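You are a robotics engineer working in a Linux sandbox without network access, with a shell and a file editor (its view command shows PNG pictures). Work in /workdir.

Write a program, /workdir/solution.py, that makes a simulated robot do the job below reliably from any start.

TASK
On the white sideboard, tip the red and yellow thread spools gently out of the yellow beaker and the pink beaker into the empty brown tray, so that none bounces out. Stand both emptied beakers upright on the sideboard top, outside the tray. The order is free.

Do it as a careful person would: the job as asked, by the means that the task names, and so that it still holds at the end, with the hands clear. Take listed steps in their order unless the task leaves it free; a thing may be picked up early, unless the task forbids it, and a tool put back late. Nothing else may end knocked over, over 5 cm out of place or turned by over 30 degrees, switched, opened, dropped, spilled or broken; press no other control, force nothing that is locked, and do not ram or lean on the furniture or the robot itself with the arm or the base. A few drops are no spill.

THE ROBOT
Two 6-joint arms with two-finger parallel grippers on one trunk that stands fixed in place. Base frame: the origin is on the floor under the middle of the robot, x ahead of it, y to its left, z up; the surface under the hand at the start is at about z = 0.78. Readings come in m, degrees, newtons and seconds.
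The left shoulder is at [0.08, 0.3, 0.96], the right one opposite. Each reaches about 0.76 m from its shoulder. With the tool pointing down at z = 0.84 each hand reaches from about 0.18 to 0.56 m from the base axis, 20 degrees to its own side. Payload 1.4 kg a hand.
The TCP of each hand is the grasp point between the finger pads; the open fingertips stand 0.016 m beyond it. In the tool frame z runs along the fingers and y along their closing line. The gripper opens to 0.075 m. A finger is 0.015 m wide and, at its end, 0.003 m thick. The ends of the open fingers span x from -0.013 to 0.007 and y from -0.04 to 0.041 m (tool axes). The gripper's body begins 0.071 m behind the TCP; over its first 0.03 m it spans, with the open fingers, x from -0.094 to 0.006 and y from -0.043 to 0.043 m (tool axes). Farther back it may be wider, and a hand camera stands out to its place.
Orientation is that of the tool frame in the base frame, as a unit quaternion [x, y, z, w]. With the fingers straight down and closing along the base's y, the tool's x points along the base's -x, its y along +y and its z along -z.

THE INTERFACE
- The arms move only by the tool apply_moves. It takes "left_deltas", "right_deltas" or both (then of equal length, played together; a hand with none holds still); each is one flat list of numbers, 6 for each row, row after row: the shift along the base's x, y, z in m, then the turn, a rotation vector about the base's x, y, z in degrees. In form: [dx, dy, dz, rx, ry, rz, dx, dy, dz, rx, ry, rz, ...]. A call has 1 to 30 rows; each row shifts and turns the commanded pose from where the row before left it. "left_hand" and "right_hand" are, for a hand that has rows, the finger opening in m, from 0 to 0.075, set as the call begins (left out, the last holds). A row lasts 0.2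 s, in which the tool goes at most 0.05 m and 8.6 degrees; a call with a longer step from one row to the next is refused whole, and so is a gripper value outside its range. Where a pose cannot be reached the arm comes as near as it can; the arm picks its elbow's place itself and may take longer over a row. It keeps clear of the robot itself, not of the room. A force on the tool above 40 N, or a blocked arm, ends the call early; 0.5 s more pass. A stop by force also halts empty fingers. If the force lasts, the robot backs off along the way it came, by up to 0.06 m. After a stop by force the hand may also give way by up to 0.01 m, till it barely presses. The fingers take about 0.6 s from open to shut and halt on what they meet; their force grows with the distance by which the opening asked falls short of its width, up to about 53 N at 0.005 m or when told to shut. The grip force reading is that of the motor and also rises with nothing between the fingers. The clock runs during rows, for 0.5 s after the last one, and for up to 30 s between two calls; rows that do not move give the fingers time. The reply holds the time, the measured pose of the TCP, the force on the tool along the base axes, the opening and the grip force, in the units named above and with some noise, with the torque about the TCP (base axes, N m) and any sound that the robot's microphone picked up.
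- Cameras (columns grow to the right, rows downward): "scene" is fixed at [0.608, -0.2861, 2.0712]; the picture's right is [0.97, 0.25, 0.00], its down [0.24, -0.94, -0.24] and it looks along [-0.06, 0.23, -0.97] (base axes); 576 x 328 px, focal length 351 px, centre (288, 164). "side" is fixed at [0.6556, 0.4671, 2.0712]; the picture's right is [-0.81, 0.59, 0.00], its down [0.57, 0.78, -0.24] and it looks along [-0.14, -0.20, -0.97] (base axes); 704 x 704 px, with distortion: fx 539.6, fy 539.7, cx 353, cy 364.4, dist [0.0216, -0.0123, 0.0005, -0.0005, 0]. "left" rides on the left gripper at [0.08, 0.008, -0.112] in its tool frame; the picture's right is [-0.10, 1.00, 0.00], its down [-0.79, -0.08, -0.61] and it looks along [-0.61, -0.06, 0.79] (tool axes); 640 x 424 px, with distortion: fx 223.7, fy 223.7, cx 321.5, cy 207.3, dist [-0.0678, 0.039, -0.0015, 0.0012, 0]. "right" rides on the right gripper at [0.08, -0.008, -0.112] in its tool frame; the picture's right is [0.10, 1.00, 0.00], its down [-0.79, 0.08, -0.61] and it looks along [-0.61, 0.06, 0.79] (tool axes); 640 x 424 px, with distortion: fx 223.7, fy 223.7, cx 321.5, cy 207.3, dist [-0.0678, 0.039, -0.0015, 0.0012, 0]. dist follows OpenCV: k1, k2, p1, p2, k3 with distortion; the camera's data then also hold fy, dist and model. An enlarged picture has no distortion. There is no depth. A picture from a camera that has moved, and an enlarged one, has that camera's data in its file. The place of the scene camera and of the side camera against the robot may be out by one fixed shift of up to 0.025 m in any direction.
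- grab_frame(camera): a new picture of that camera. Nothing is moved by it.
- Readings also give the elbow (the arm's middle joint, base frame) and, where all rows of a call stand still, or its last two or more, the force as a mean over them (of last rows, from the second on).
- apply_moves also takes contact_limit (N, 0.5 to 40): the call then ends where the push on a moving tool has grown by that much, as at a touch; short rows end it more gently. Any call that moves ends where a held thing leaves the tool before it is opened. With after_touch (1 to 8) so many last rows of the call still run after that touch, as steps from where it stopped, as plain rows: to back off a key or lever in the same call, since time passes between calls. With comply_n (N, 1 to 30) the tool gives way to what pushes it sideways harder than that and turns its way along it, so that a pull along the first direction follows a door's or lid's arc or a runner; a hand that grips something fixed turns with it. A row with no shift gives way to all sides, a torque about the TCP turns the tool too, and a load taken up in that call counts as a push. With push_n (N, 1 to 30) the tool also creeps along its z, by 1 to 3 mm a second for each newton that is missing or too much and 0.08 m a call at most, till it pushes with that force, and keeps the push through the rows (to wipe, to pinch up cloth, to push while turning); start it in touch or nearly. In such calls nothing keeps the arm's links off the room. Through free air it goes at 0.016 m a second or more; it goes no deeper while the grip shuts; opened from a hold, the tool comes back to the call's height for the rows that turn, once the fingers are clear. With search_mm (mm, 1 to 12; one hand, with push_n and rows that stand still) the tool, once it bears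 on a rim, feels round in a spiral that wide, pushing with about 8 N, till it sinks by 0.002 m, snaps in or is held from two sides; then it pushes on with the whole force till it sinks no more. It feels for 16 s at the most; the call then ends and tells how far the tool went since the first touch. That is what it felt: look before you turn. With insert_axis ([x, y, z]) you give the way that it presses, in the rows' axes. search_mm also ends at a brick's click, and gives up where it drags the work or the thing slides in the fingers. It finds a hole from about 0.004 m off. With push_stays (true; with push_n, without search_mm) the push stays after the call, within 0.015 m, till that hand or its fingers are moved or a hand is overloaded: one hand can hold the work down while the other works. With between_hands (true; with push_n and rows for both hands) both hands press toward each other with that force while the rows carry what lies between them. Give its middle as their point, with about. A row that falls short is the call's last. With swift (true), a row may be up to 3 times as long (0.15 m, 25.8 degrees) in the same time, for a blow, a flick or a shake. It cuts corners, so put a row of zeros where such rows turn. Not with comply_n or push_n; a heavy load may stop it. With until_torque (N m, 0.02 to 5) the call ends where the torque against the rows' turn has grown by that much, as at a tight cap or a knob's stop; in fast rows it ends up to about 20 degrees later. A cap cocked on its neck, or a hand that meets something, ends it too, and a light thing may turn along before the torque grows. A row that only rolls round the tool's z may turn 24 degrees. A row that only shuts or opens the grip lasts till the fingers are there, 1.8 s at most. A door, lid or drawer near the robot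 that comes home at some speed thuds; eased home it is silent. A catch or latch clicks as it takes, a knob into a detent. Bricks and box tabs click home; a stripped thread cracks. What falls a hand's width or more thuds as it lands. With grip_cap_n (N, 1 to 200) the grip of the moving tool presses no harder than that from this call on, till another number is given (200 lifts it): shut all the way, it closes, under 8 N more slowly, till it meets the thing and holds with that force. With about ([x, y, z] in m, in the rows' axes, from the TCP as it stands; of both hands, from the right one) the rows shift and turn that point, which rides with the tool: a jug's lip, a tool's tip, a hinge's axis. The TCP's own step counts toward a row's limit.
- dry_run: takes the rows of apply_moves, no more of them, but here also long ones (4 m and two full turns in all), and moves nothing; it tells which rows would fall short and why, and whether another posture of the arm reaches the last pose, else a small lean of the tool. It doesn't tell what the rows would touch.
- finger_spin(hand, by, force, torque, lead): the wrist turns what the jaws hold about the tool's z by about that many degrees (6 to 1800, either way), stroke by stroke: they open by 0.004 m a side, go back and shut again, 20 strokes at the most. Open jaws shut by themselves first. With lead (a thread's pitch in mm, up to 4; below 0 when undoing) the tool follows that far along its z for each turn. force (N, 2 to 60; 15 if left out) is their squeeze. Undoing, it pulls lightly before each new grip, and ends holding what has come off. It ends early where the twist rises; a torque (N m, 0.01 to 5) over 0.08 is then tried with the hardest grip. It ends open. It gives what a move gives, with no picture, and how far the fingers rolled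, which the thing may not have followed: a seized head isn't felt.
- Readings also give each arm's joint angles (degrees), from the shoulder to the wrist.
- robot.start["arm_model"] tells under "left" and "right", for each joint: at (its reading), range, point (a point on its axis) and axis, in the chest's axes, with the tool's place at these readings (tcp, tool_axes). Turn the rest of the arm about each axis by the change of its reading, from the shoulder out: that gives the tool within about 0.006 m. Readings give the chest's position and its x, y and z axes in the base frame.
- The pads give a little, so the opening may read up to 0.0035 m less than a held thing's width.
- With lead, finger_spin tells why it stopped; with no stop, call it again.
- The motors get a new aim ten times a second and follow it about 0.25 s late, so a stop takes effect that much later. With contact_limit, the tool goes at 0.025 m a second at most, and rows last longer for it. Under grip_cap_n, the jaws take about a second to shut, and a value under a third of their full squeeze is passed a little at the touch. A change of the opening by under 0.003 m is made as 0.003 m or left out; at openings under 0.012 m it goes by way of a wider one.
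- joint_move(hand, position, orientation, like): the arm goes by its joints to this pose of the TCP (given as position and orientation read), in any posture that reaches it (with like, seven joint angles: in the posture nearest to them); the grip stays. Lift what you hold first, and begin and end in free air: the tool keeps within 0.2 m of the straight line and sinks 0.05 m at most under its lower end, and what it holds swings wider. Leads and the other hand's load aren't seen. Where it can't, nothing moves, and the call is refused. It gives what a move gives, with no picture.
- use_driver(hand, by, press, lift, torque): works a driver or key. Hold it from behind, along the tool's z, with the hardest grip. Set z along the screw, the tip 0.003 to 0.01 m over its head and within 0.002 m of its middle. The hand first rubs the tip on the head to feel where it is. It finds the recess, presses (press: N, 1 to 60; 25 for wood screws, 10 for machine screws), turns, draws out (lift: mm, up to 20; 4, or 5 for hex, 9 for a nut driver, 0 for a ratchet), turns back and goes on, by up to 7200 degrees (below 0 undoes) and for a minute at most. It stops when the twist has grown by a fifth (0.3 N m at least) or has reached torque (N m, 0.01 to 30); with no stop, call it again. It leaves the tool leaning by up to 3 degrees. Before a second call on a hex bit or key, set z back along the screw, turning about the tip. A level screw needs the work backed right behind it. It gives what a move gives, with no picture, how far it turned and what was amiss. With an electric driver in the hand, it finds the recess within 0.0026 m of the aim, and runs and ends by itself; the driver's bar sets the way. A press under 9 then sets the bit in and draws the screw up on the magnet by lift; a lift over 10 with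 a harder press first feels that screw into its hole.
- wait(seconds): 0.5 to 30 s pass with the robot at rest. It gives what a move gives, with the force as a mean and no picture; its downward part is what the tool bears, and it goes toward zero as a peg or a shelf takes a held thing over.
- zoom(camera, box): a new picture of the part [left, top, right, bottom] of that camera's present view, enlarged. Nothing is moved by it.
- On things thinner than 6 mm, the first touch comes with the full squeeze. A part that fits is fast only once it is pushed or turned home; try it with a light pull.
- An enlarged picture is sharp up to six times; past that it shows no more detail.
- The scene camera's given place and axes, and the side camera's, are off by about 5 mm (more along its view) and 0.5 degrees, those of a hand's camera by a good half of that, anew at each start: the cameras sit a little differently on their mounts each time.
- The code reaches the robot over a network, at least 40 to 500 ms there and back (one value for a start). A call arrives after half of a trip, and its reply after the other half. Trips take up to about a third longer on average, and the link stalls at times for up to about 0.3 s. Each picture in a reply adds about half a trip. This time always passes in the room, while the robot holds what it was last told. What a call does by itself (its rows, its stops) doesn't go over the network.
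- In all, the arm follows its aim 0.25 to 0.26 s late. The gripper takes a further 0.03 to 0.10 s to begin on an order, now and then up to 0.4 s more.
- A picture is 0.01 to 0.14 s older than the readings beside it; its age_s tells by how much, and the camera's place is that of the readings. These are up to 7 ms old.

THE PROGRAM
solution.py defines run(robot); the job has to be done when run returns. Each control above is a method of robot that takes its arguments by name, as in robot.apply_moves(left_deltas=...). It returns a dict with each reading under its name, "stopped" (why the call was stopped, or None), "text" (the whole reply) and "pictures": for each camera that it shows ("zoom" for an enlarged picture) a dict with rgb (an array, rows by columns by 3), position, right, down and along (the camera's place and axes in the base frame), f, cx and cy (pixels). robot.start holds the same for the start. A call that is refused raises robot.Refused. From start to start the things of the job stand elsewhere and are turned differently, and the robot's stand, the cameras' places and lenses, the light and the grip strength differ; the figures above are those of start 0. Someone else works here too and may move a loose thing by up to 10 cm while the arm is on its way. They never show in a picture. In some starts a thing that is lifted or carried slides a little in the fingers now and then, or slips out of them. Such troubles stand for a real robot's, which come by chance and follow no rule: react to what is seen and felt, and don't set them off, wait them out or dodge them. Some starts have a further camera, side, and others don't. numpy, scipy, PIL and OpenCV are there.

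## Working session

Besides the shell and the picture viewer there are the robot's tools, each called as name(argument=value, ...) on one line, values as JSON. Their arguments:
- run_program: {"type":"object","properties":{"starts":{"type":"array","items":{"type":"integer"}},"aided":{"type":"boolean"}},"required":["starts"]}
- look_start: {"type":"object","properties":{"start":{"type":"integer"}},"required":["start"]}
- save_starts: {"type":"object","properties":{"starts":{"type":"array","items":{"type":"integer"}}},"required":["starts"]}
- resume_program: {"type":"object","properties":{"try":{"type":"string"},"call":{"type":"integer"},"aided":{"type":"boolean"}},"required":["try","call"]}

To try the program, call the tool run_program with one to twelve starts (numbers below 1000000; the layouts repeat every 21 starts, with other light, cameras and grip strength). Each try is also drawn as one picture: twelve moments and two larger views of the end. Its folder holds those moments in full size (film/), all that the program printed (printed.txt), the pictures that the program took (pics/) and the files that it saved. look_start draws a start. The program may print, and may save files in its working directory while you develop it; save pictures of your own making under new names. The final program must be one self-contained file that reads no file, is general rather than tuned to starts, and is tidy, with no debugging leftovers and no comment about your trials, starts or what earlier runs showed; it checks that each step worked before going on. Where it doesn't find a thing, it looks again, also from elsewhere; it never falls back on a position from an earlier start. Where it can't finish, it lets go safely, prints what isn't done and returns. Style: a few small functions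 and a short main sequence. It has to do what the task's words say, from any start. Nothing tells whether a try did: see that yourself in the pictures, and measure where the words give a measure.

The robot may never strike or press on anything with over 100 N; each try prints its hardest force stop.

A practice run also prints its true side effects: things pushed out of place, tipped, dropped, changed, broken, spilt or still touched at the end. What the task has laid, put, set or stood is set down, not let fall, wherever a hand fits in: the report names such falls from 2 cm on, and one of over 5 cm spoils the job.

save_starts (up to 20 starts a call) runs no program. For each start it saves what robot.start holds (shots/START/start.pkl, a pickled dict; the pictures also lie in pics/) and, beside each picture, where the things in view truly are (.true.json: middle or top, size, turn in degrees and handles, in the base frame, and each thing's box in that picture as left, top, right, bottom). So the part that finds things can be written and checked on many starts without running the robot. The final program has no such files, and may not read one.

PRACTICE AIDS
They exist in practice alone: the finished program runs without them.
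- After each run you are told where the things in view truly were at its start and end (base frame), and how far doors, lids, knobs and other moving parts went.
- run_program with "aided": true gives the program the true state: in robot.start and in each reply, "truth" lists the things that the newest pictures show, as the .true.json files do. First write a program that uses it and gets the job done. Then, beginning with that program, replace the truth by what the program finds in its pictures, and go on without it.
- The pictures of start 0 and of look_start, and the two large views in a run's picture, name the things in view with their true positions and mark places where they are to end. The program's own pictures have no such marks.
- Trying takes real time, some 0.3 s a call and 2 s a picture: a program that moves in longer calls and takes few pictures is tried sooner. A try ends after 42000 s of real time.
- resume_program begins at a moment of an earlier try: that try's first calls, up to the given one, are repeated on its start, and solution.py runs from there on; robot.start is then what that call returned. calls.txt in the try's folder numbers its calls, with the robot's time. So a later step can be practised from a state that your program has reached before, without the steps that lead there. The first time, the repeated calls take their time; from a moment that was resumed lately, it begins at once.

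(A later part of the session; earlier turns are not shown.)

View /workdir/dev/m1.png

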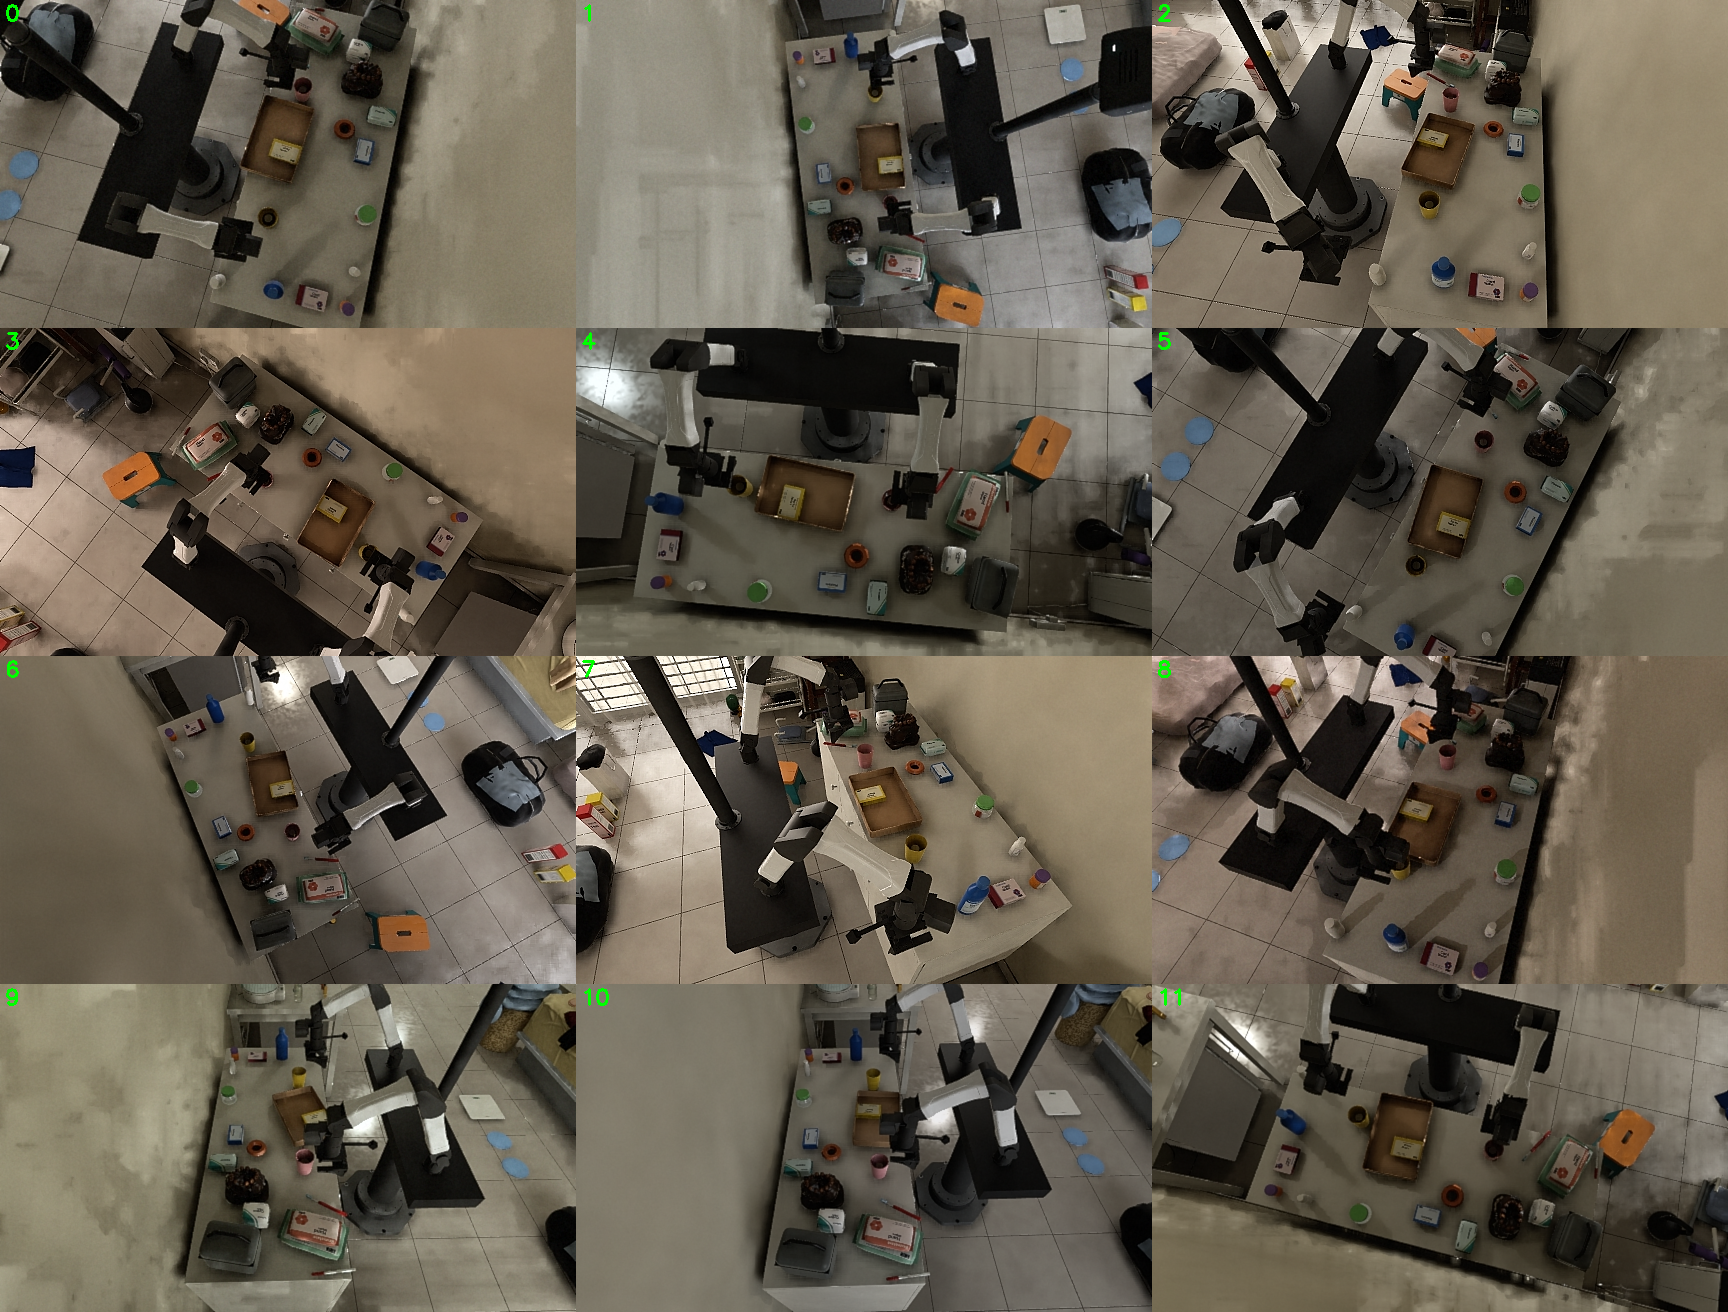

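View /workdir/dev/m2.png

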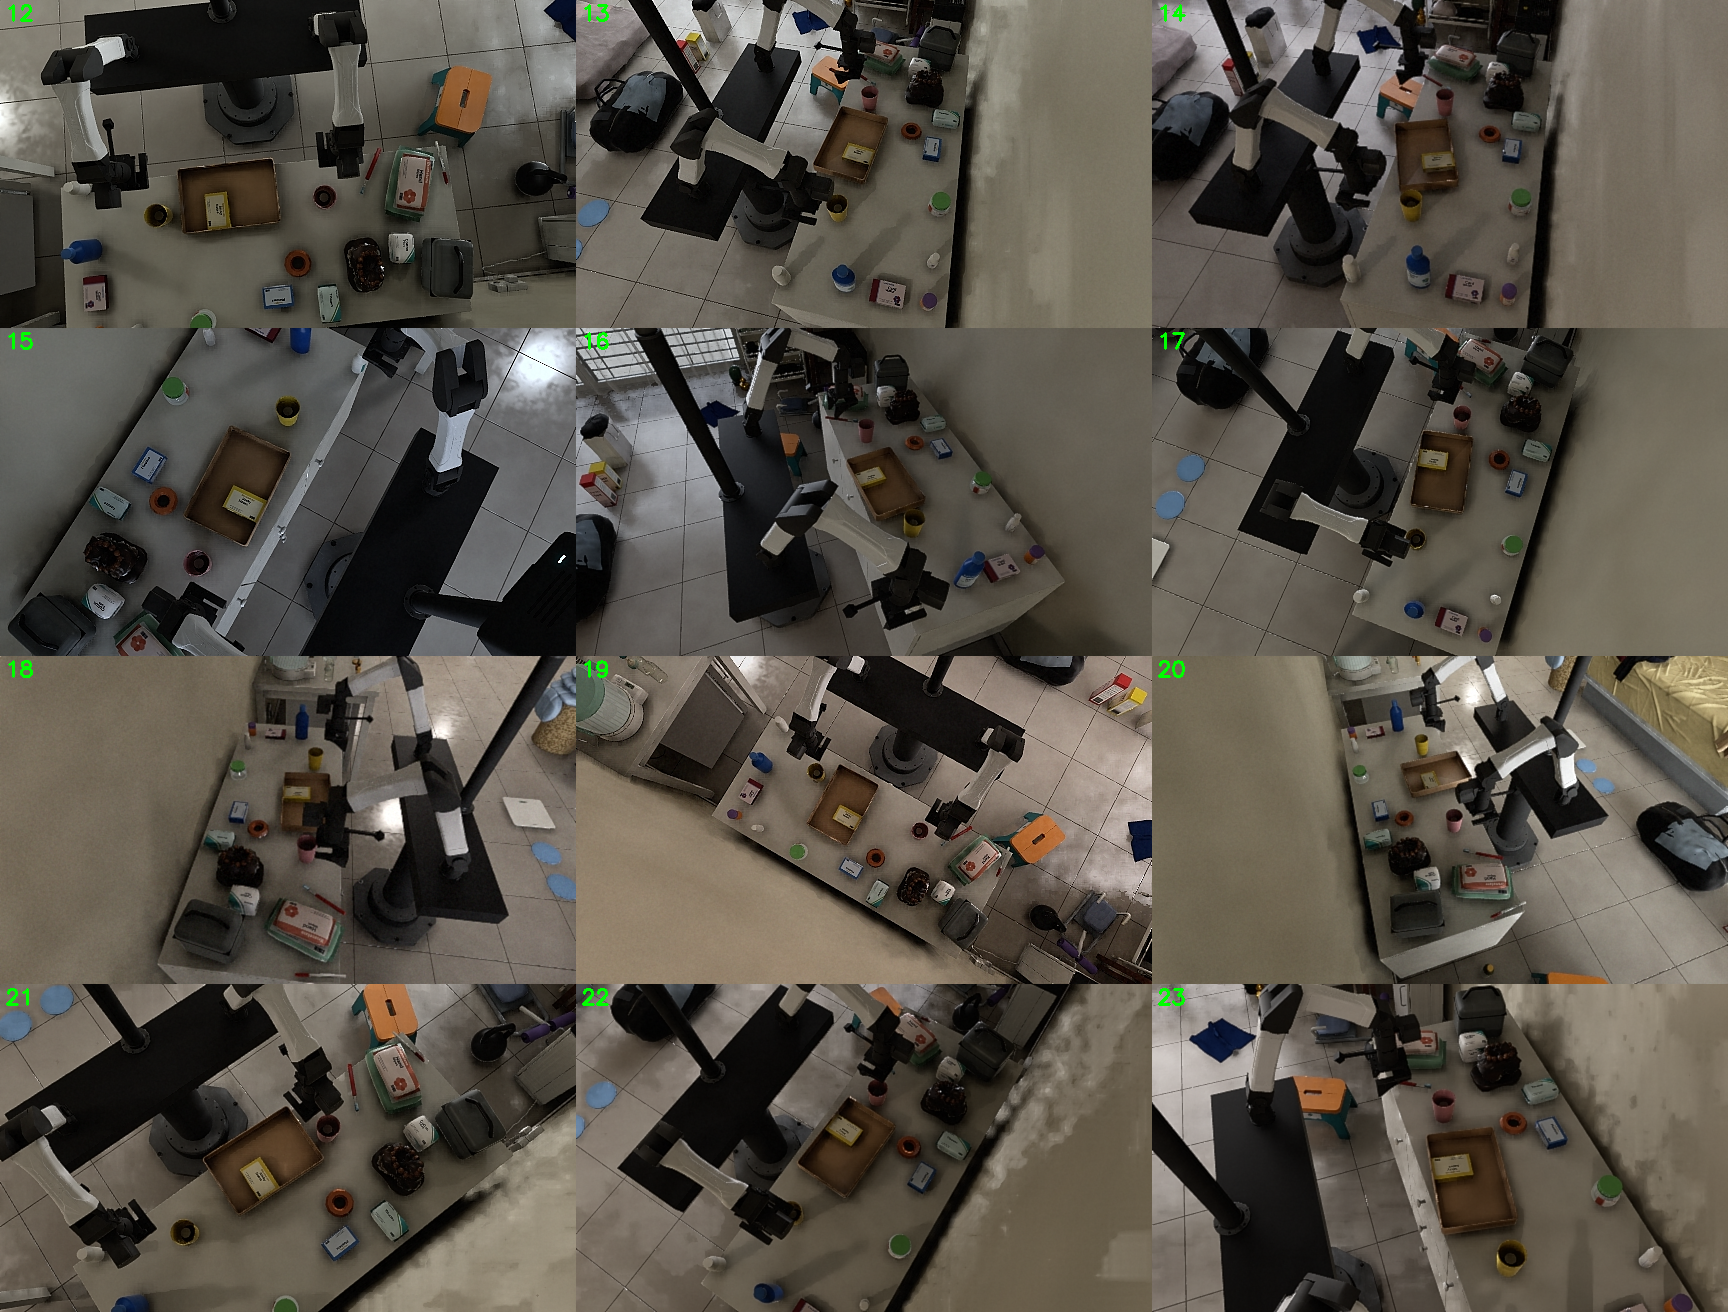

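```bash
cd /workdir && cat > solution.py <<'E'
import numpy as np, pickle
from scipy.spatial.transform import Rotation as Rot

def pose(r, h):
    return np.array(r[h+'_position']), Rot.from_quat(r[h+'_orientation']).as_matrix()

def rows(p0,R0,p1,R1,step=0.03,turn=6):
    rv=np.degrees(Rot.from_matrix(R1@R0.T).as_rotvec())
    n=int(max(1,np.ceil(np.linalg.norm(p1-p0)/step),np.ceil(np.linalg.norm(rv)/turn)))
    return [list((p1-p0)/n)+list(rv/n)]*n

def proj(pic,p):
    d=np.array(p)-pic['position']; z=d@pic['along']
    return pic['cx']+pic['f']*(d@pic['right'])/z, pic['cy']+pic['f']*(d@pic['down'])/z

def run(robot):
    r=robot.start
    log=[]
    cmd={h:pose(r,h) for h in ('left','right')}
    def go(h,p,R,**k):
        rw=rows(*cmd[h],np.array(p),R)
        rep=robot.apply_moves(**{h+'_deltas':[float(x) for a in rw for x in a]},**k)
        cmd[h]=(np.array(p),R)
        pm,Rm=pose(rep,h)
        print(h,'err',np.round(pm-p,4),np.round(np.degrees(Rot.from_matrix(Rm@R.T).as_rotvec()),1),rep['stopped'],list(rep['pictures']),rep[h+'_joint angles'],rep[h+'_force'])
        log.append(rep)
        return rep
    def zoom(cam,p,half):
        pic=r['pictures'][cam]; u,v=proj(pic,p)
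        z=robot.zoom(camera=cam,box=[int(u-half),int(v-half),int(u+half),int(v+half)])
        log.append(z)
        print({k:(v.shape if k=='rgb' else v) for k,v in z['pictures']['zoom'].items()})
    D=np.diag([-1.,1,-1])
    rep=go('right',[0.40,-0.3,1.0],D)
    print(rep['text'])
    def ori(az,pitch,roll=0):
        return Rot.from_euler('z',az,degrees=True).as_matrix()@Rot.from_euler('y',pitch-90,degrees=True).as_matrix()@D@Rot.from_euler('z',roll,degrees=True).as_matrix()
    go('right',[0.6,-0.1,1.15],ori(25,0))
    zoom('scene',[0.5,-0.15,1.15],70); zoom('side',[0.5,-0.15,1.15],100)
    go('right',[0.6,-0.1,1.15],ori(25,0),right_hand=0.0)
    zoom('scene',[0.5,-0.15,1.15],70)
    go('right',[0.6,-0.1,1.15],ori(25,0,90),right_hand=0.075)
    zoom('scene',[0.5,-0.15,1.15],70); zoom('side',[0.5,-0.15,1.15],100)
    go('right',[0.6,-0.1,1.15],ori(25,0,0))
    go('right',[0.6,-0.1,1.15],ori(25,0,-90))
    zoom('scene',[0.5,-0.15,1.15],70); zoom('side',[0.5,-0.15,1.15],100)
    go('right',[0.45,-0.22,1.0],ori(10,40,0))
    go('right',[0.42,-0.22,0.88],ori(10,40,0))
    log.append(robot.grab_frame(camera='right'))
    go('right',[0.45,-0.212,0.85],ori(10,40,0))
    log.append(robot.grab_frame(camera='right'))
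    log.append(robot.zoom(camera='right',box=[200,80,440,320]))
    zoom('side',[0.52,-0.2,0.82],40)
    print(robot.dry_run(right_deltas=[0.5,0,0,0,0,0])['text'])
    pickle.dump(log,open('log.pkl','wb'))
E
```

```text
(no output)
```

run_program(starts=[0])

```text
start 0: the program ran to its end; ended at 27 s after 21 calls; force stops 0; side effects: none; picture: runs/003_start0/film.png
truly, at the start (base frame, m): plastic beaker middle [0.52, -0.2, 0.823], turned 0.0 degrees; catch-all tray middle [0.475, 0.098, 0.8], turned -93.0 degrees; thread spool middle [0.52, -0.2, 0.809], turned 0.0 degrees; sideboard top top [0.652, 0.095, 0.78], turned -90.0 degrees; plastic beaker middle [0.52, 0.3, 0.823], turned 0.0 degrees; thread spool middle [0.52, 0.3, 0.809], turned 0.0 degrees; hand sanitiser bottle middle [0.41, -0.445, 0.83], turned -60.0 degrees; toothbrush middle [0.451, 0.46, 0.787], turned -30.0 degrees; baby oil bottle middle [0.6, -0.42, 0.868], turned 0.0 degrees; sticky notes pack middle [0.515, 0.056, 0.795], turned -3.0 degrees; hand wipes pack middle [0.505, 0.57, 0.85], turned -15.0 degrees; baby wipes pack middle [0.505, 0.57, 0.807], turned 160.0 degrees; tape roll middle [0.71, 0.2, 0.792], turned 0.0 degrees; carved money toad middle [0.735, 0.4, 0.845], turned 0.0 degrees; card wallet case middle [0.73, -0.42, 0.791], turned 0.0 degrees; sideboard top drawer middle [0.58, 0.095, 0.633], slid to 0.0 (shut 0.0, open 0.363)
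truly, at the end (base frame, m): plastic beaker middle [0.52, -0.2, 0.823], turned 0.0 degrees; catch-all tray middle [0.475, 0.098, 0.8], turned -93.0 degrees; thread spool middle [0.52, -0.2, 0.809], turned 0.0 degrees; sideboard top top [0.652, 0.095, 0.78], turned -90.0 degrees; plastic beaker middle [0.52, 0.3, 0.823], turned 0.0 degrees; thread spool middle [0.52, 0.3, 0.809], turned 0.0 degrees; toothbrush middle [0.451, 0.46, 0.787], turned -30.0 degrees; hand sanitiser bottle middle [0.41, -0.445, 0.83], turned -60.0 degrees; baby oil bottle middle [0.6, -0.42, 0.868], turned 0.0 degrees; sticky notes pack middle [0.515, 0.056, 0.795], turned -3.0 degrees; hand wipes pack middle [0.505, 0.57, 0.85], turned -15.0 degrees; baby wipes pack middle [0.505, 0.57, 0.807], turned 160.0 degrees; tape roll middle [0.71, 0.2, 0.792], turned 0.0 degrees; card wallet case middle [0.73, -0.42, 0.791], turned 0.0 degrees; carved money toad middle [0.735, 0.4, 0.845], turned 0.0 degrees; sideboard top drawer middle [0.58, 0.095, 0.633], slid to 0.0 (shut 0.0, open 0.363)
truly, parts that move: sideboard top drawer slides from 0 (shut) to 363 (open) mm: 0 at the start, 0 to 0 on the way, 0 at the end
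4] [ 0.2 -0.3 -0.3] None [] [18.3, 13.9, 0.0, 94.1, -18.3, 83.6, 0.1] [-1.9, -0.9, -0.3]
{'position': array([ 0.608 , -0.2861,  2.0712]), 'right': array([0.9687, 0.2483, 0.    ]), 'down': array([ 0.241 , -0.9403, -0.2402]), 'along': array([-0.0596,  0.2326, -0.9707]), 'f': 822.5, 'cx': 351.3, 'cy': 105.4, 'age_s': 0.08, 'rgb': (328, 576, 3)}
right err [-0.0008  0.0014  0.0078] [-0.2 -0.9 -0.1] None [] [12.7, 17.1, 0.0, 99.8, -27.6, 77.7, 89.5] [0.3, 0.1, 2.7]
{'position': array([ 0.608 , -0.2861,  2.0712]), 'right': array([0.9687, 0.2483, 0.    ]), 'down': array([ 0.241 , -0.9403, -0.2402]), 'along': array([-0.0596,  0.2326, -0.9707]), 'f': 822.5, 'cx': 351.3, 'cy': 105.4, 'age_s': 0.04, 'rgb': (328, 576, 3)}
{'position': array([0.6556, 0.4671, 2.0712]), 'right': array([-0.808 ,  0.5892,  0.    ]), 'down': array([ 0.5714,  0.7837, -0.2436]), 'along': array([-0.1435, -0.1968, -0.9699]), 'f': 1906.8, 'cx': 788.2, 'cy': 990.4, 'age_s': 0.045, 'rgb': (704, 704, 3)}
right err [ 0.0028 -0.0002 -0.0083] [-0.   0.8  0.3] None [] [18.1, 15.0, 0.0, 94.6, -18.9, 82.8, 0.2] [2.8, 0.4, 0.9]
right err [-0.0002 -0.0017  0.0064] [ 0.5 -0.4  0.1] None [] [24.3, 14.9, 0.0, 102.8, -28.3, 89.2, -89.7] [-3.9, -2.0, -1.0]
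{'position': array([ 0.608 , -0.2861,  2.0712]), 'right': array([0.9687, 0.2483, 0.    ]), 'down': array([ 0.241 , -0.9403, -0.2402]), 'along': array([-0.0596,  0.2326, -0.9707]), 'f': 822.5, 'cx': 351.3, 'cy': 105.4, 'age_s': 0.101, 'rgb': (328, 576, 3)}
{'position': array([0.6556, 0.4671, 2.0712]), 'right': array([-0.808 ,  0.5892,  0.    ]), 'down': array([ 0.5714,  0.7837, -0.2436]), 'along': array([-0.1435, -0.1968, -0.9699]), 'f': 1906.8, 'cx': 788.2, 'cy': 990.4, 'age_s': 0.049, 'rgb': (704, 704, 3)}
right err [0.0035 0.0002 0.0013] [-0.7 -0.5  0.5] None [] [12.2, -5.5, 0.0, 117.0, 18.1, 91.7, 0.4] [4.5, 1.7, 1.9]
right err [ 0.0018 -0.0015  0.0029] [-0.2 -0.4  0.4] None [] [13.1, -1.4, 0.0, 142.7, -11.6, 92.3, 1.5] [0.8, -0.8, 2.1]
right err [-0.0021 -0.0013  0.    ] [-0.3  0.2  0.5] None [] [13.5, 10.2, 0.0, 139.4, -19.3, 92.5, 1.7] [-5.3, -1.0, 0.9]
{'position': array([0.6556, 0.4671, 2.0712]), 'right': array([-0.808 ,  0.5892,  0.    ]), 'down': array([ 0.5714,  0.7837, -0.2436]), 'along': array([-0.1435, -0.1968, -0.9699]), 'f': 4758.1, 'cx': 1346.0, 'cy': 1385.3, 'age_s': 0.099, 'rgb': (704, 704, 3)}
right hand would fall short: row 1 (row 1: the arm is stretched; short by 0.208 m and 0.0 degrees; no clear posture reaches the last pose from here)
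```

```bash
cd /workdir && ls runs/003_start0 runs/003_start0/pics runs/003_start0/film; head -c 2500 runs/003_start0/printed.txt; cat runs/003_start0/calls.txt | cut -c1-150
```

```text
runs/003_start0:
calls.txt
film
film.png
log.pkl
pics
printed.txt
solution.py

runs/003_start0/film:
00_0s.png
01_0s.png
02_5s.png
03_5s.png
04_11s.png
05_11s.png
06_18s.png
07_18s.png
08_25s.png
09_25s.png
10_27s.png
11_27s.png

runs/003_start0/pics:
000_left.json
000_left.png
000_right.json
000_right.png
000_scene.json
000_scene.png
000_side.json
000_side.png
004_zoom.json
004_zoom.png
005_zoom.json
005_zoom.png
007_zoom.json
007_zoom.png
010_zoom.json
010_zoom.png
011_zoom.json
011_zoom.png
015_zoom.json
015_zoom.png
016_zoom.json
016_zoom.png
020_right.json
020_right.png
022_right.json
022_right.png
023_zoom.json
023_zoom.png
024_zoom.json
024_zoom.png
right err [-0.0002  0.0016  0.0001] [ 0.3 -0.2  0.1] None [] [0.1, 25.7, 0.0, 68.3, 85.8, 89.7, 0.0] [-6.0, 0.7, -3.5]
clock: 1.4
left_position: [0.3973, 0.2975, 0.8853]
left_orientation: [0.005, 1.0, -0.004, 0.001]
left_force: [-0.5, -0.4, -0.4]
left_moment: [-0.01, -0.03, -0.02]
left_width: 0.0751
left_gripper_force: 0.1
left_joint angles: [0.3, 26.7, 0.0, 93.2, 60.0, 89.6, -0.3]
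left_elbow: [0.1991, 0.2989, 1.1961]
right_position: [0.3998, -0.2984, 1.0001]
right_orientation: [-0.001, 1.0, 0.003, 0.002]
right_force: [-6.0, 0.7, -3.5]
right_moment: [0.03, -0.06, -0.01]
right_width: 0.0751
right_gripper_force: 0.0
right_joint angles: [0.1, 25.7, 0.0, 68.3, 85.8, 89.7, 0.0]
right_elbow: [0.194, -0.3002, 1.198]
right joints allow a turn about the tool's z of: [120.0, -120.0]
chest position: [-0.0, -0.0001, 0.96]
chest axes: [[1.0, 0.0, 0.0], [0.0, 1.0, 0.0], [0.0, 0.0, 1.0]]
right err [-0.0002 -0.0023  0.0051] [ 0.3 -0.1 -0.3] None [] [18.2, 13.9, 0.0, 94.0, -18.2, 83.6, 0.3] [-1.2, -0.8, -0.1]
{'position': array([ 0.608 , -0.2861,  2.0712]), 'right': array([0.9687, 0.2483, 0.    ]), 'down': array([ 0.241 , -0.9403, -0.2402]), 'along': array([-0.0596,  0.2326, -0.9707]), 'f': 822.5, 'cx': 351.3, 'cy': 105.4, 'age_s': 0.105, 'rgb': (328, 576, 3)}
{'position': array([0.6556, 0.4671, 2.0712]), 'right': array([-0.808 ,  0.5892,  0.    ]), 'down': array([ 0.5714,  0.7837, -0.2436]), 'along': array([-0.1435, -0.1968, -0.9699]), 'f': 1906.8, 'cx': 788.2, 'cy': 990.4, 'age_s': 0.09, 'rgb': (704, 704, 3)}
right err [-0.0002 -0.0022  0.0054] [ 0.2 -0.3 -0.3] None [] [18.3, 13.9, 0.0, 94.1, -18.3, 83.6, 0.1] [-1.9, -0.9, -0.3]
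{'position': array([ 0.608 , -0.2861,  2.0712]), 'right': array([0.9687, 0.2483, 0.    ]), 'down': array([ 0.241 , -0.9403, -0.2402]), 'along': array([-0.0596,  0.2326, -0.9707]), 'f': 822.5, 'cx': 351.3, 'cy': 105.4, 'age_s': 0.08, 'rgb': (328, 576, 3)}
right err [-0.0008  0.0014  0.0078] [-0.2 -0.9 -0.1] None [] [12.7, 17.1, 0.0, 99.8, -27.6, 77.7, 89.5] [0.3, 0.1, 2.7]
{'position': array([ 0.608 , -0.2861,  2.0712]), 'right': array([0.9687, 0.2483, 0.    ]), 'down': array([ 0.241 , -0.9403, -0.2402]), 'along': array([-0.0596,  0.2326, -0.9707]), 'f': 822.5, 'cx': 351.3, 'cy': 105.4, 'age_s': 0.04, 'rgb': (328, 576, 3)}
{'position': array([0.6556, 0.4671, 2.0712]), 'right': array([-0.808 ,  0.5892,  0.    ]), 'down': array([ 0.5714,  0.7837, -0.2436]), 'along': array([-0.1435, -0.1968, -0.9699]), 'f': 1906.8, 'cx': 788.2, 'cy': 990.4, 'age_s': 1 1.4 s apply_moves
2 5.3 s apply_moves
3 5.4 s zoom
4 5.6 s zoom
5 6.9 s apply_moves
6 7.0 s zoom
7 10.7 s apply_moves
8 10.8 s zoom
9 11.0 s zoom
10 14.7 s apply_moves
11 18.4 s apply_moves
12 18.5 s zoom
13 18.7 s zoom
14 23.0 s apply_moves
15 24.6 s apply_moves
16 24.7 s grab_frame
17 25.8 s apply_moves
18 25.9 s grab_frame
19 26.1 s zoom
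20 26.5 s zoom
21 26.7 s dry_run
```

```bash
cd /workdir && cat > dev/tile.py <<'E'
import sys, cv2, numpy as np
out=sys.argv[1]; cols=int(sys.argv[2]); W=int(sys.argv[3]); fs=sys.argv[4:]
ims=[]
for f in fs:
    im=cv2.imread(f); im=cv2.resize(im,(W,int(im.shape[0]*W/im.shape[1])),interpolation=cv2.INTER_AREA)
    im=(255*(im/255.)**0.7).astype(np.uint8)
    cv2.putText(im,f.split('/')[-1][:-4],(5,15),0,0.5,(0,255,0),1); ims.append(im)
while len(ims)%cols: ims.append(np.zeros((1,W,3),np.uint8))
rows=[]
for i in range(0,len(ims),cols):
    r=ims[i:i+cols]; H=max(x.shape[0] for x in r)
    rows.append(np.hstack([cv2.copyMakeBorder(x,0,H-x.shape[0],0,0,0) for x in r]))
cv2.imwrite(out,np.vstack(rows))
E
P=runs/003_start0/pics; python3 dev/tile.py dev/t.png 3 560 $P/004_zoom.png $P/010_zoom.png $P/015_zoom.png $P/005_zoom.png $P/011_zoom.png $P/016_zoom.png $P/020_right.png $P/022_right.png $P/023_zoom.png
```

```text
(no output)
```

View /workdir/dev/t.png

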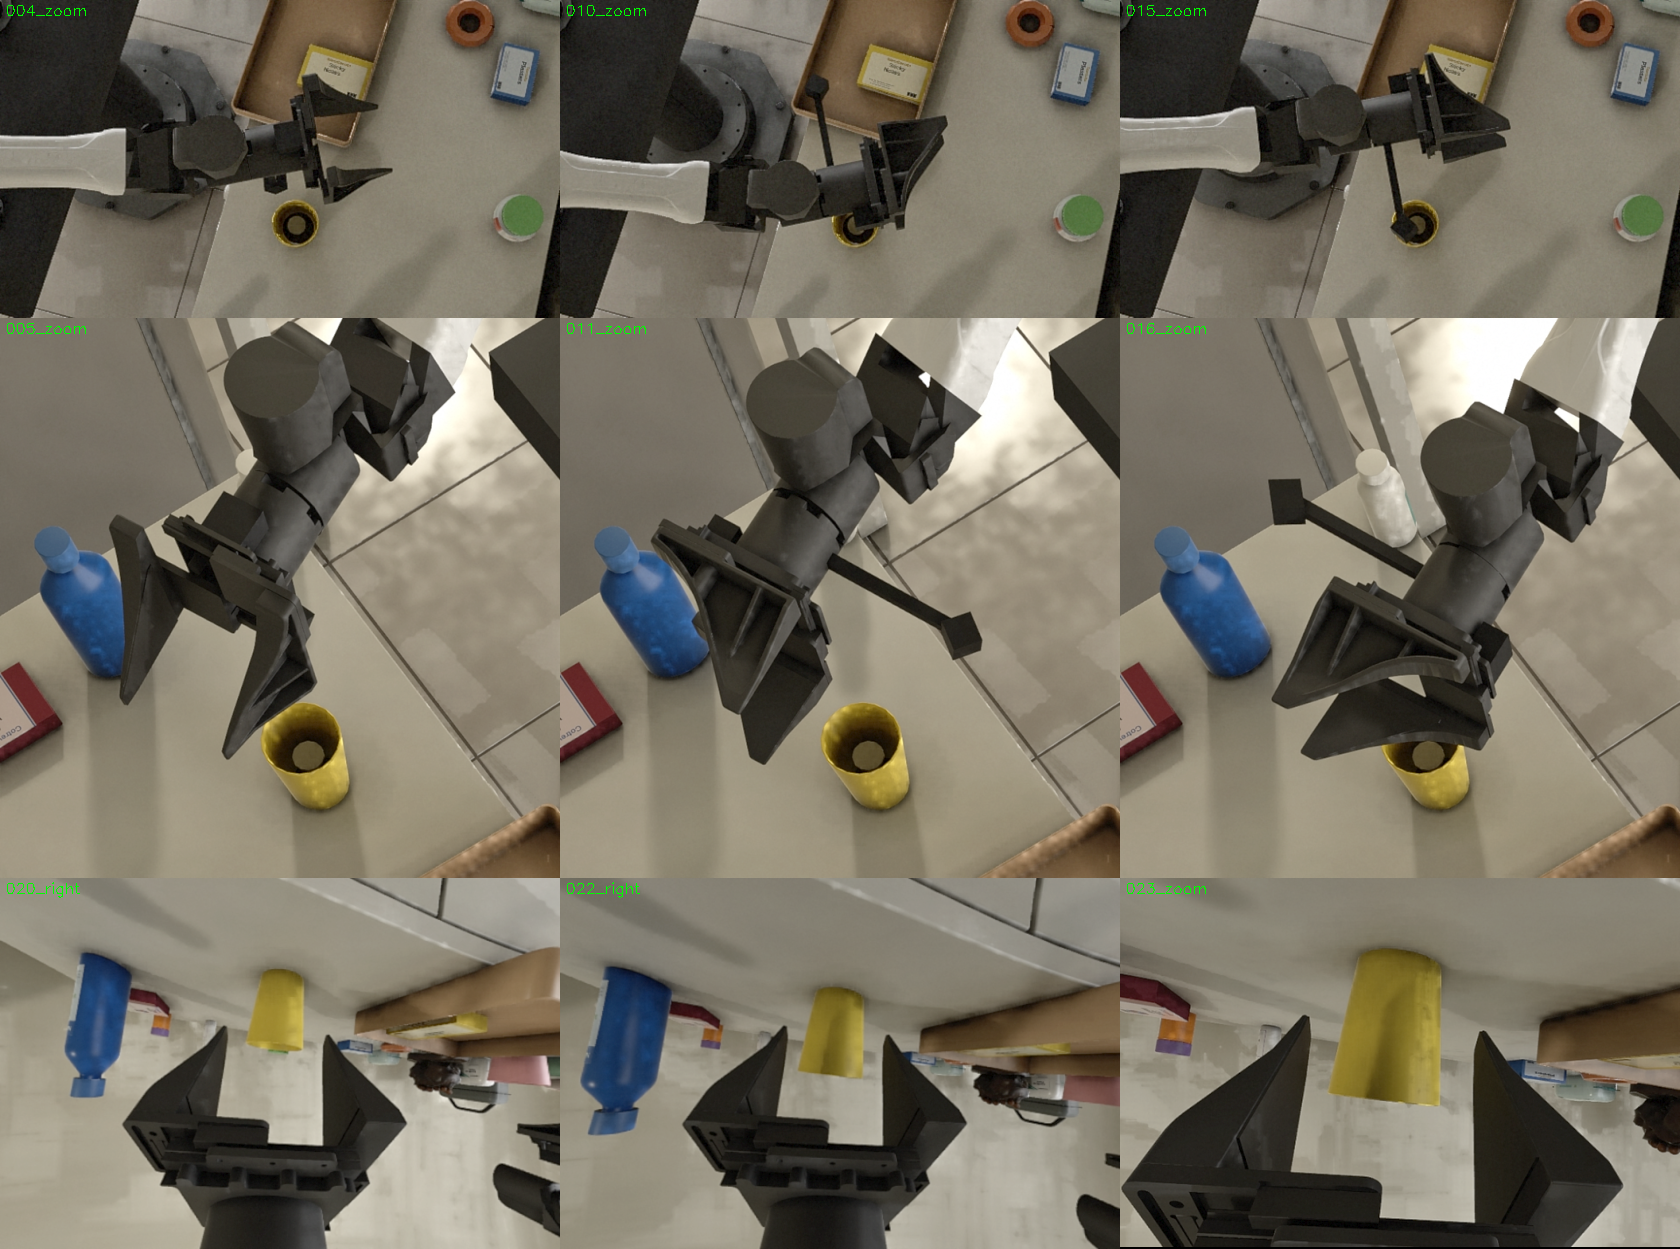

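```bash
cd /workdir && cat > dev/common.py <<'E'
import pickle, json, glob, cv2, numpy as np
from scipy.spatial.transform import Rotation as Rot
def start(s): return pickle.load(open(f'/workdir/shots/{s}/start.pkl','rb'))
def truth(s):
    th={}
    for f in glob.glob(f'/workdir/shots/{s}/pics/*.true.json'):
        for t in json.load(open(f))['things']:
            th[(t['name'],tuple(t.get('centre',t.get('top'))))]=t
    return list(th.values())
def loadpic(path):
    d=json.load(open(path[:-4]+'.json'))
    d={k:(np.array(v) if isinstance(v,list) else v) for k,v in d.items()}
    d['rgb']=cv2.imread(path)[:,:,::-1].copy(); return d
def proj(pic,P):
    P=np.asarray(P,float); d=P-pic['position']
    x=d@pic['right']; y=d@pic['down']; z=d@pic['along']; x=x/z; y=y/z
    if 'dist' in pic:
        k1,k2,p1,p2,k3=pic['dist']; r=x*x+y*y; g=1+k1*r+k2*r*r+k3*r**3
        x,y=x*g+2*p1*x*y+p2*(r+2*x*x), y*g+p1*(r+2*y*y)+2*p2*x*y
    return np.stack([pic['cx']+pic['f']*x,pic['cy']+pic.get('fy',pic['f'])*y],-1)
def circle(c,r,n=60):
    a=np.linspace(0,2*np.pi,n); return np.array(c)+r*np.stack([np.cos(a),np.sin(a),0*a],1)
def rect(c,L,W,yaw,z,n=20):
    a=np.radians(yaw); e=np.array([np.cos(a),np.sin(a),0]); f=np.array([-np.sin(a),np.cos(a),0]); c=np.array([c[0],c[1],z])
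    k=[c+e*L/2*i+f*W/2*j for i,j in ((1,1),(1,-1),(-1,-1),(-1,1),(1,1))]
    return np.vstack([np.linspace(k[i],k[i+1],n) for i in range(4)])
def draw(im,pic,P,col=(0,255,0),sc=1):
    ok=(P-pic['position'])@pic['along']>0.02
    uv=proj(pic,P)
    for i in range(len(P)-1):
        if ok[i] and ok[i+1] and np.abs(uv[i:i+2]).max()<3000:
            cv2.line(im,tuple(np.round(uv[i]*sc*16).astype(int)),tuple(np.round(uv[i+1]*sc*16).astype(int)),col,1,cv2.LINE_AA,4)
def bright(im,g=0.7): return (255*(im/255.)**g).astype(np.uint8)
def tile(ims,cols,out,W=None):
    if W: ims=[cv2.resize(i,(W,int(i.shape[0]*W/i.shape[1])),interpolation=cv2.INTER_AREA) for i in ims]
    ims=[i if i.ndim==3 else np.dstack([i]*3) for i in ims]
    W=max(i.shape[1] for i in ims); ims=list(ims)
    while len(ims)%cols: ims.append(np.zeros((1,W,3),np.uint8))
    rows=[]
    for i in range(0,len(ims),cols):
        r=ims[i:i+cols]; H=max(x.shape[0] for x in r)
        rows.append(np.hstack([cv2.copyMakeBorder(x,0,H-x.shape[0],0,W-x.shape[1],0) for x in r]))
    cv2.imwrite(out,np.vstack(rows)[:,:,::-1])
def overlay(pic,s):
    im=bright(pic['rgb']).copy()
    for t in truth(s):
        if t['name']=='plastic beaker':
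            c=t['centre']; draw(im,pic,circle([c[0],c[1],0.865],0.034)); draw(im,pic,circle([c[0],c[1],0.78],0.024))
        if 'tray' in t['name']:
            draw(im,pic,rect(t['centre'],0.3,0.2,t['yaw'],0.82))
        if t['name']=='sideboard top':
            draw(im,pic,rect(t['top'],*t['size'],t['yaw'],0.78,60),(0,255,255))
    return im
E
cat > dev/a.py <<'E'
from common import *
P='/workdir/runs/003_start0/pics/'
ims=[overlay(loadpic(P+f),0) for f in ('020_right.png','022_right.png','000_left.png','024_zoom.png')]
ims[3]=cv2.resize(ims[3],(424,424),interpolation=cv2.INTER_AREA)
ims+=[overlay(start(s)['pictures']['left'],s) for s in (1,4)]
tile(ims,3,'/workdir/dev/t.png')
E
cd dev && python3 a.py
```

```text
(no output)
```

View /workdir/dev/t.png

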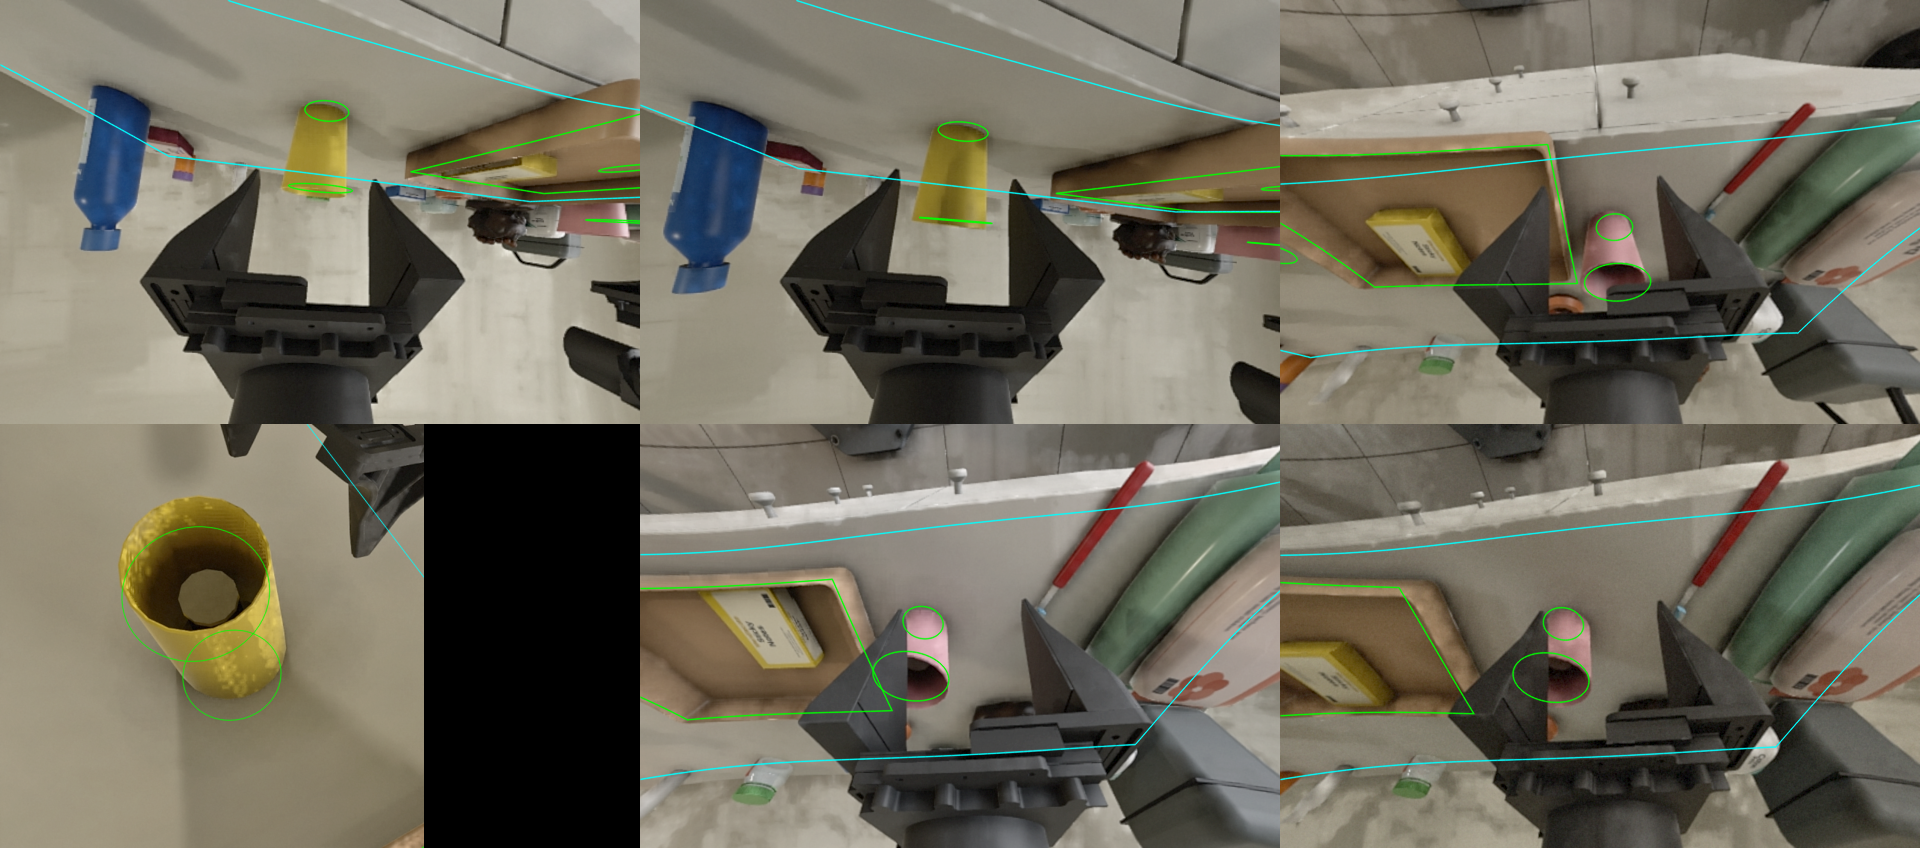

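```bash
cd /workdir && cat > dev/kin.py <<'E'
import numpy as np
from scipy.spatial.transform import Rotation as Rot
UP=np.array([0,0,1.])
def turn(axis,deg):
    x,y,z=axis; K=np.array([[0,-z,y],[z,0,-x],[-y,x,0]]); a=np.radians(deg)
    return np.eye(3)+np.sin(a)*K+(1-np.cos(a))*K@K
class Kin:
    def __init__(s,start,side):
        m=start['arm_model'][side]; keep=[i for i,a in enumerate(m['axis']) if np.any(a)]
        c=np.array(start['chest position']); s.keep=keep
        s.at=np.array(m['at'])[keep]; s.range=np.array(m['range'])[keep]
        s.point=np.array(m['point'])[keep]+c; s.axis=np.array(m['axis'])[keep]; s.axis/=np.linalg.norm(s.axis,axis=1)[:,None]
        s.tcp=np.array(m['tcp'])+c; s.R=Rot.from_matrix(np.array(m['tool_axes']).T).as_matrix()
    def fk(s,q):
        R=np.eye(3); t=np.zeros(3); P=[];A=[]
        for p,a,d in zip(s.point,s.axis,q-s.at):
            P.append(R@p+t); A.append(R@a); T=turn(a,d); t=t+R@(p-T@p); R=R@T
        return R@s.tcp+t,R@s.R,np.array(P),np.array(A)
    def ik(s,p,R,q,n=40):
        q=np.array(q,float)
        for _ in range(n):
            p0,R0,P,A=s.fk(q)
            e=np.r_[p-p0,0.2*Rot.from_matrix(R@R0.T).as_rotvec()]
            if np.linalg.norm(e)<3e-4: return q
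            J=np.vstack([np.cross(A,p0-P).T,0.2*A.T])
            d=np.degrees(np.linalg.solve(J.T@J+1e-4*np.eye(6),J.T@e))
            q=np.clip(q+d*min(1,30/np.abs(d).max()),s.range[:,0],s.range[:,1])
        return None
def aim(az,pitch):
    # tool pointing along azimuth az, pitch degrees below level, camera underneath
    return turn(UP,az)@turn([0,1,0],pitch-90)@np.diag([-1.,1,-1])
E
cat > dev/a.py <<'E'
from common import *; from kin import *
st=start(0)
K=Kin(st,'left')
lg=pickle.load(open('/workdir/runs/003_start0/log.pkl','rb'))
KR=Kin(st,'right')
for r in lg:
    if 'right_joint angles' in r:
        p,R,_,_=KR.fk(np.array(r['right_joint angles'])[KR.keep]); print(np.round(p-r['right_position'],4),end=' ')
print()
for pos in [(0.45,0.1),(0.5,0.0),(0.48,-0.1),(0.55,-0.1),(0.6,0),(0.62,-0.1),(0.45,-0.18),(0.55,0.15)]:
  for beta in (45,58):
    out=[]
    for az in range(-180,180,15):
        R=aim(az,90+beta)
        best=None
        for q0 in ([20,40,80,50,60,80],[20,40,80,50,120,-80],[20,40,80,50,60,-80],[20,40,80,50,120,80]):
            q=K.ik(np.array([*pos,0.845]),R,q0)
            if q is not None: best=q;break
        if best is not None: out.append((az,int(np.min(np.minimum(best-K.range[:,0],K.range[:,1]-best))),))
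    print(pos,beta,out)
print(K.ik(np.array([.5,0,.845]),aim(60,140),[20,40,80,50,60,80]))
for x in (0.42,0.47,0.57,0.67):
  for y in (0.2,0.3):
    print(x,y,[ None if (q:=K.ik(np.array([x-b,y,0.84+h]),aim(np.degrees(np.arctan2(y-.3,x-.06)),25),[0,10,140,-20,90,0])) is None else np.round(q).tolist() for b,h in ((0,0),(0.08,0.03))])
E
cd dev && python3 a.py
```

```text
[ 0.0002 -0.0003  0.0001] [ 0.0001 -0.0006  0.0002] [-0.0003  0.0001 -0.0006] [-0.      0.0003 -0.0006] [-0.0002 -0.0005  0.0007] [ 0.0001 -0.0002  0.0002] [0.0001 0.     0.0005] [ 0.0001 -0.0001  0.    ] [-0.0003  0.0001 -0.    ] 
(0.45, 0.1) 45 [(-150, 9), (-135, 30), (-120, 19), (60, 9), (75, 33), (90, 17)]
(0.45, 0.1) 58 [(-150, 7), (-135, 30), (-120, 9), (75, 29), (90, 18)]
(0.5, 0.0) 45 [(-150, 14), (-135, 6), (75, 23), (90, 2)]
(0.5, 0.0) 58 [(-150, 13), (75, 25)]
(0.48, -0.1) 45 [(-165, 4), (75, 8)]
(0.48, -0.1) 58 [(-165, 0), (75, 5)]
(0.55, -0.1) 45 []
(0.55, -0.1) 58 []
(0.6, 0) 45 [(-150, 3)]
(0.6, 0) 58 [(90, 2)]
(0.62, -0.1) 45 []
(0.62, -0.1) 58 []
(0.45, -0.18) 45 []
(0.45, -0.18) 58 []
(0.55, 0.15) 45 [(-135, 11), (-120, 22), (90, 27), (105, 6)]
(0.55, 0.15) 58 [(-135, 10), (-120, 19), (90, 30), (105, 2)]
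None
0.42 0.2 [[15.0, 14.0, 159.0, -57.0, 90.0, -0.0], [23.0, -16.0, 173.0, -42.0, 97.0, 3.0]]
0.42 0.3 [[-0.0, 12.0, 162.0, -59.0, 90.0, -0.0], None]
0.47 0.2 [[14.0, 20.0, 147.0, -53.0, 90.0, -0.0], [19.0, -2.0, 163.0, -46.0, 95.0, 2.0]]
0.47 0.3 [[-0.0, 19.0, 150.0, -54.0, 90.0, -0.0], [-0.0, -6.0, 167.0, -46.0, 90.0, -0.0]]
0.57 0.2 [[11.0, 33.0, 122.0, -41.0, 90.0, -0.0], [14.0, 16.0, 141.0, -42.0, 93.0, 1.0]]
0.57 0.3 [[-0.0, 32.0, 125.0, -42.0, 90.0, -0.0], [-0.0, 14.0, 144.0, -43.0, 90.0, -0.0]]
0.67 0.2 [[9.0, 49.0, 92.0, -26.0, 90.0, -0.0], [11.0, 31.0, 116.0, -32.0, 92.0, 1.0]]
0.67 0.3 [[-0.0, 47.0, 95.0, -27.0, 90.0, -0.0], [-0.0, 30.0, 119.0, -33.0, 90.0, -0.0]]
```

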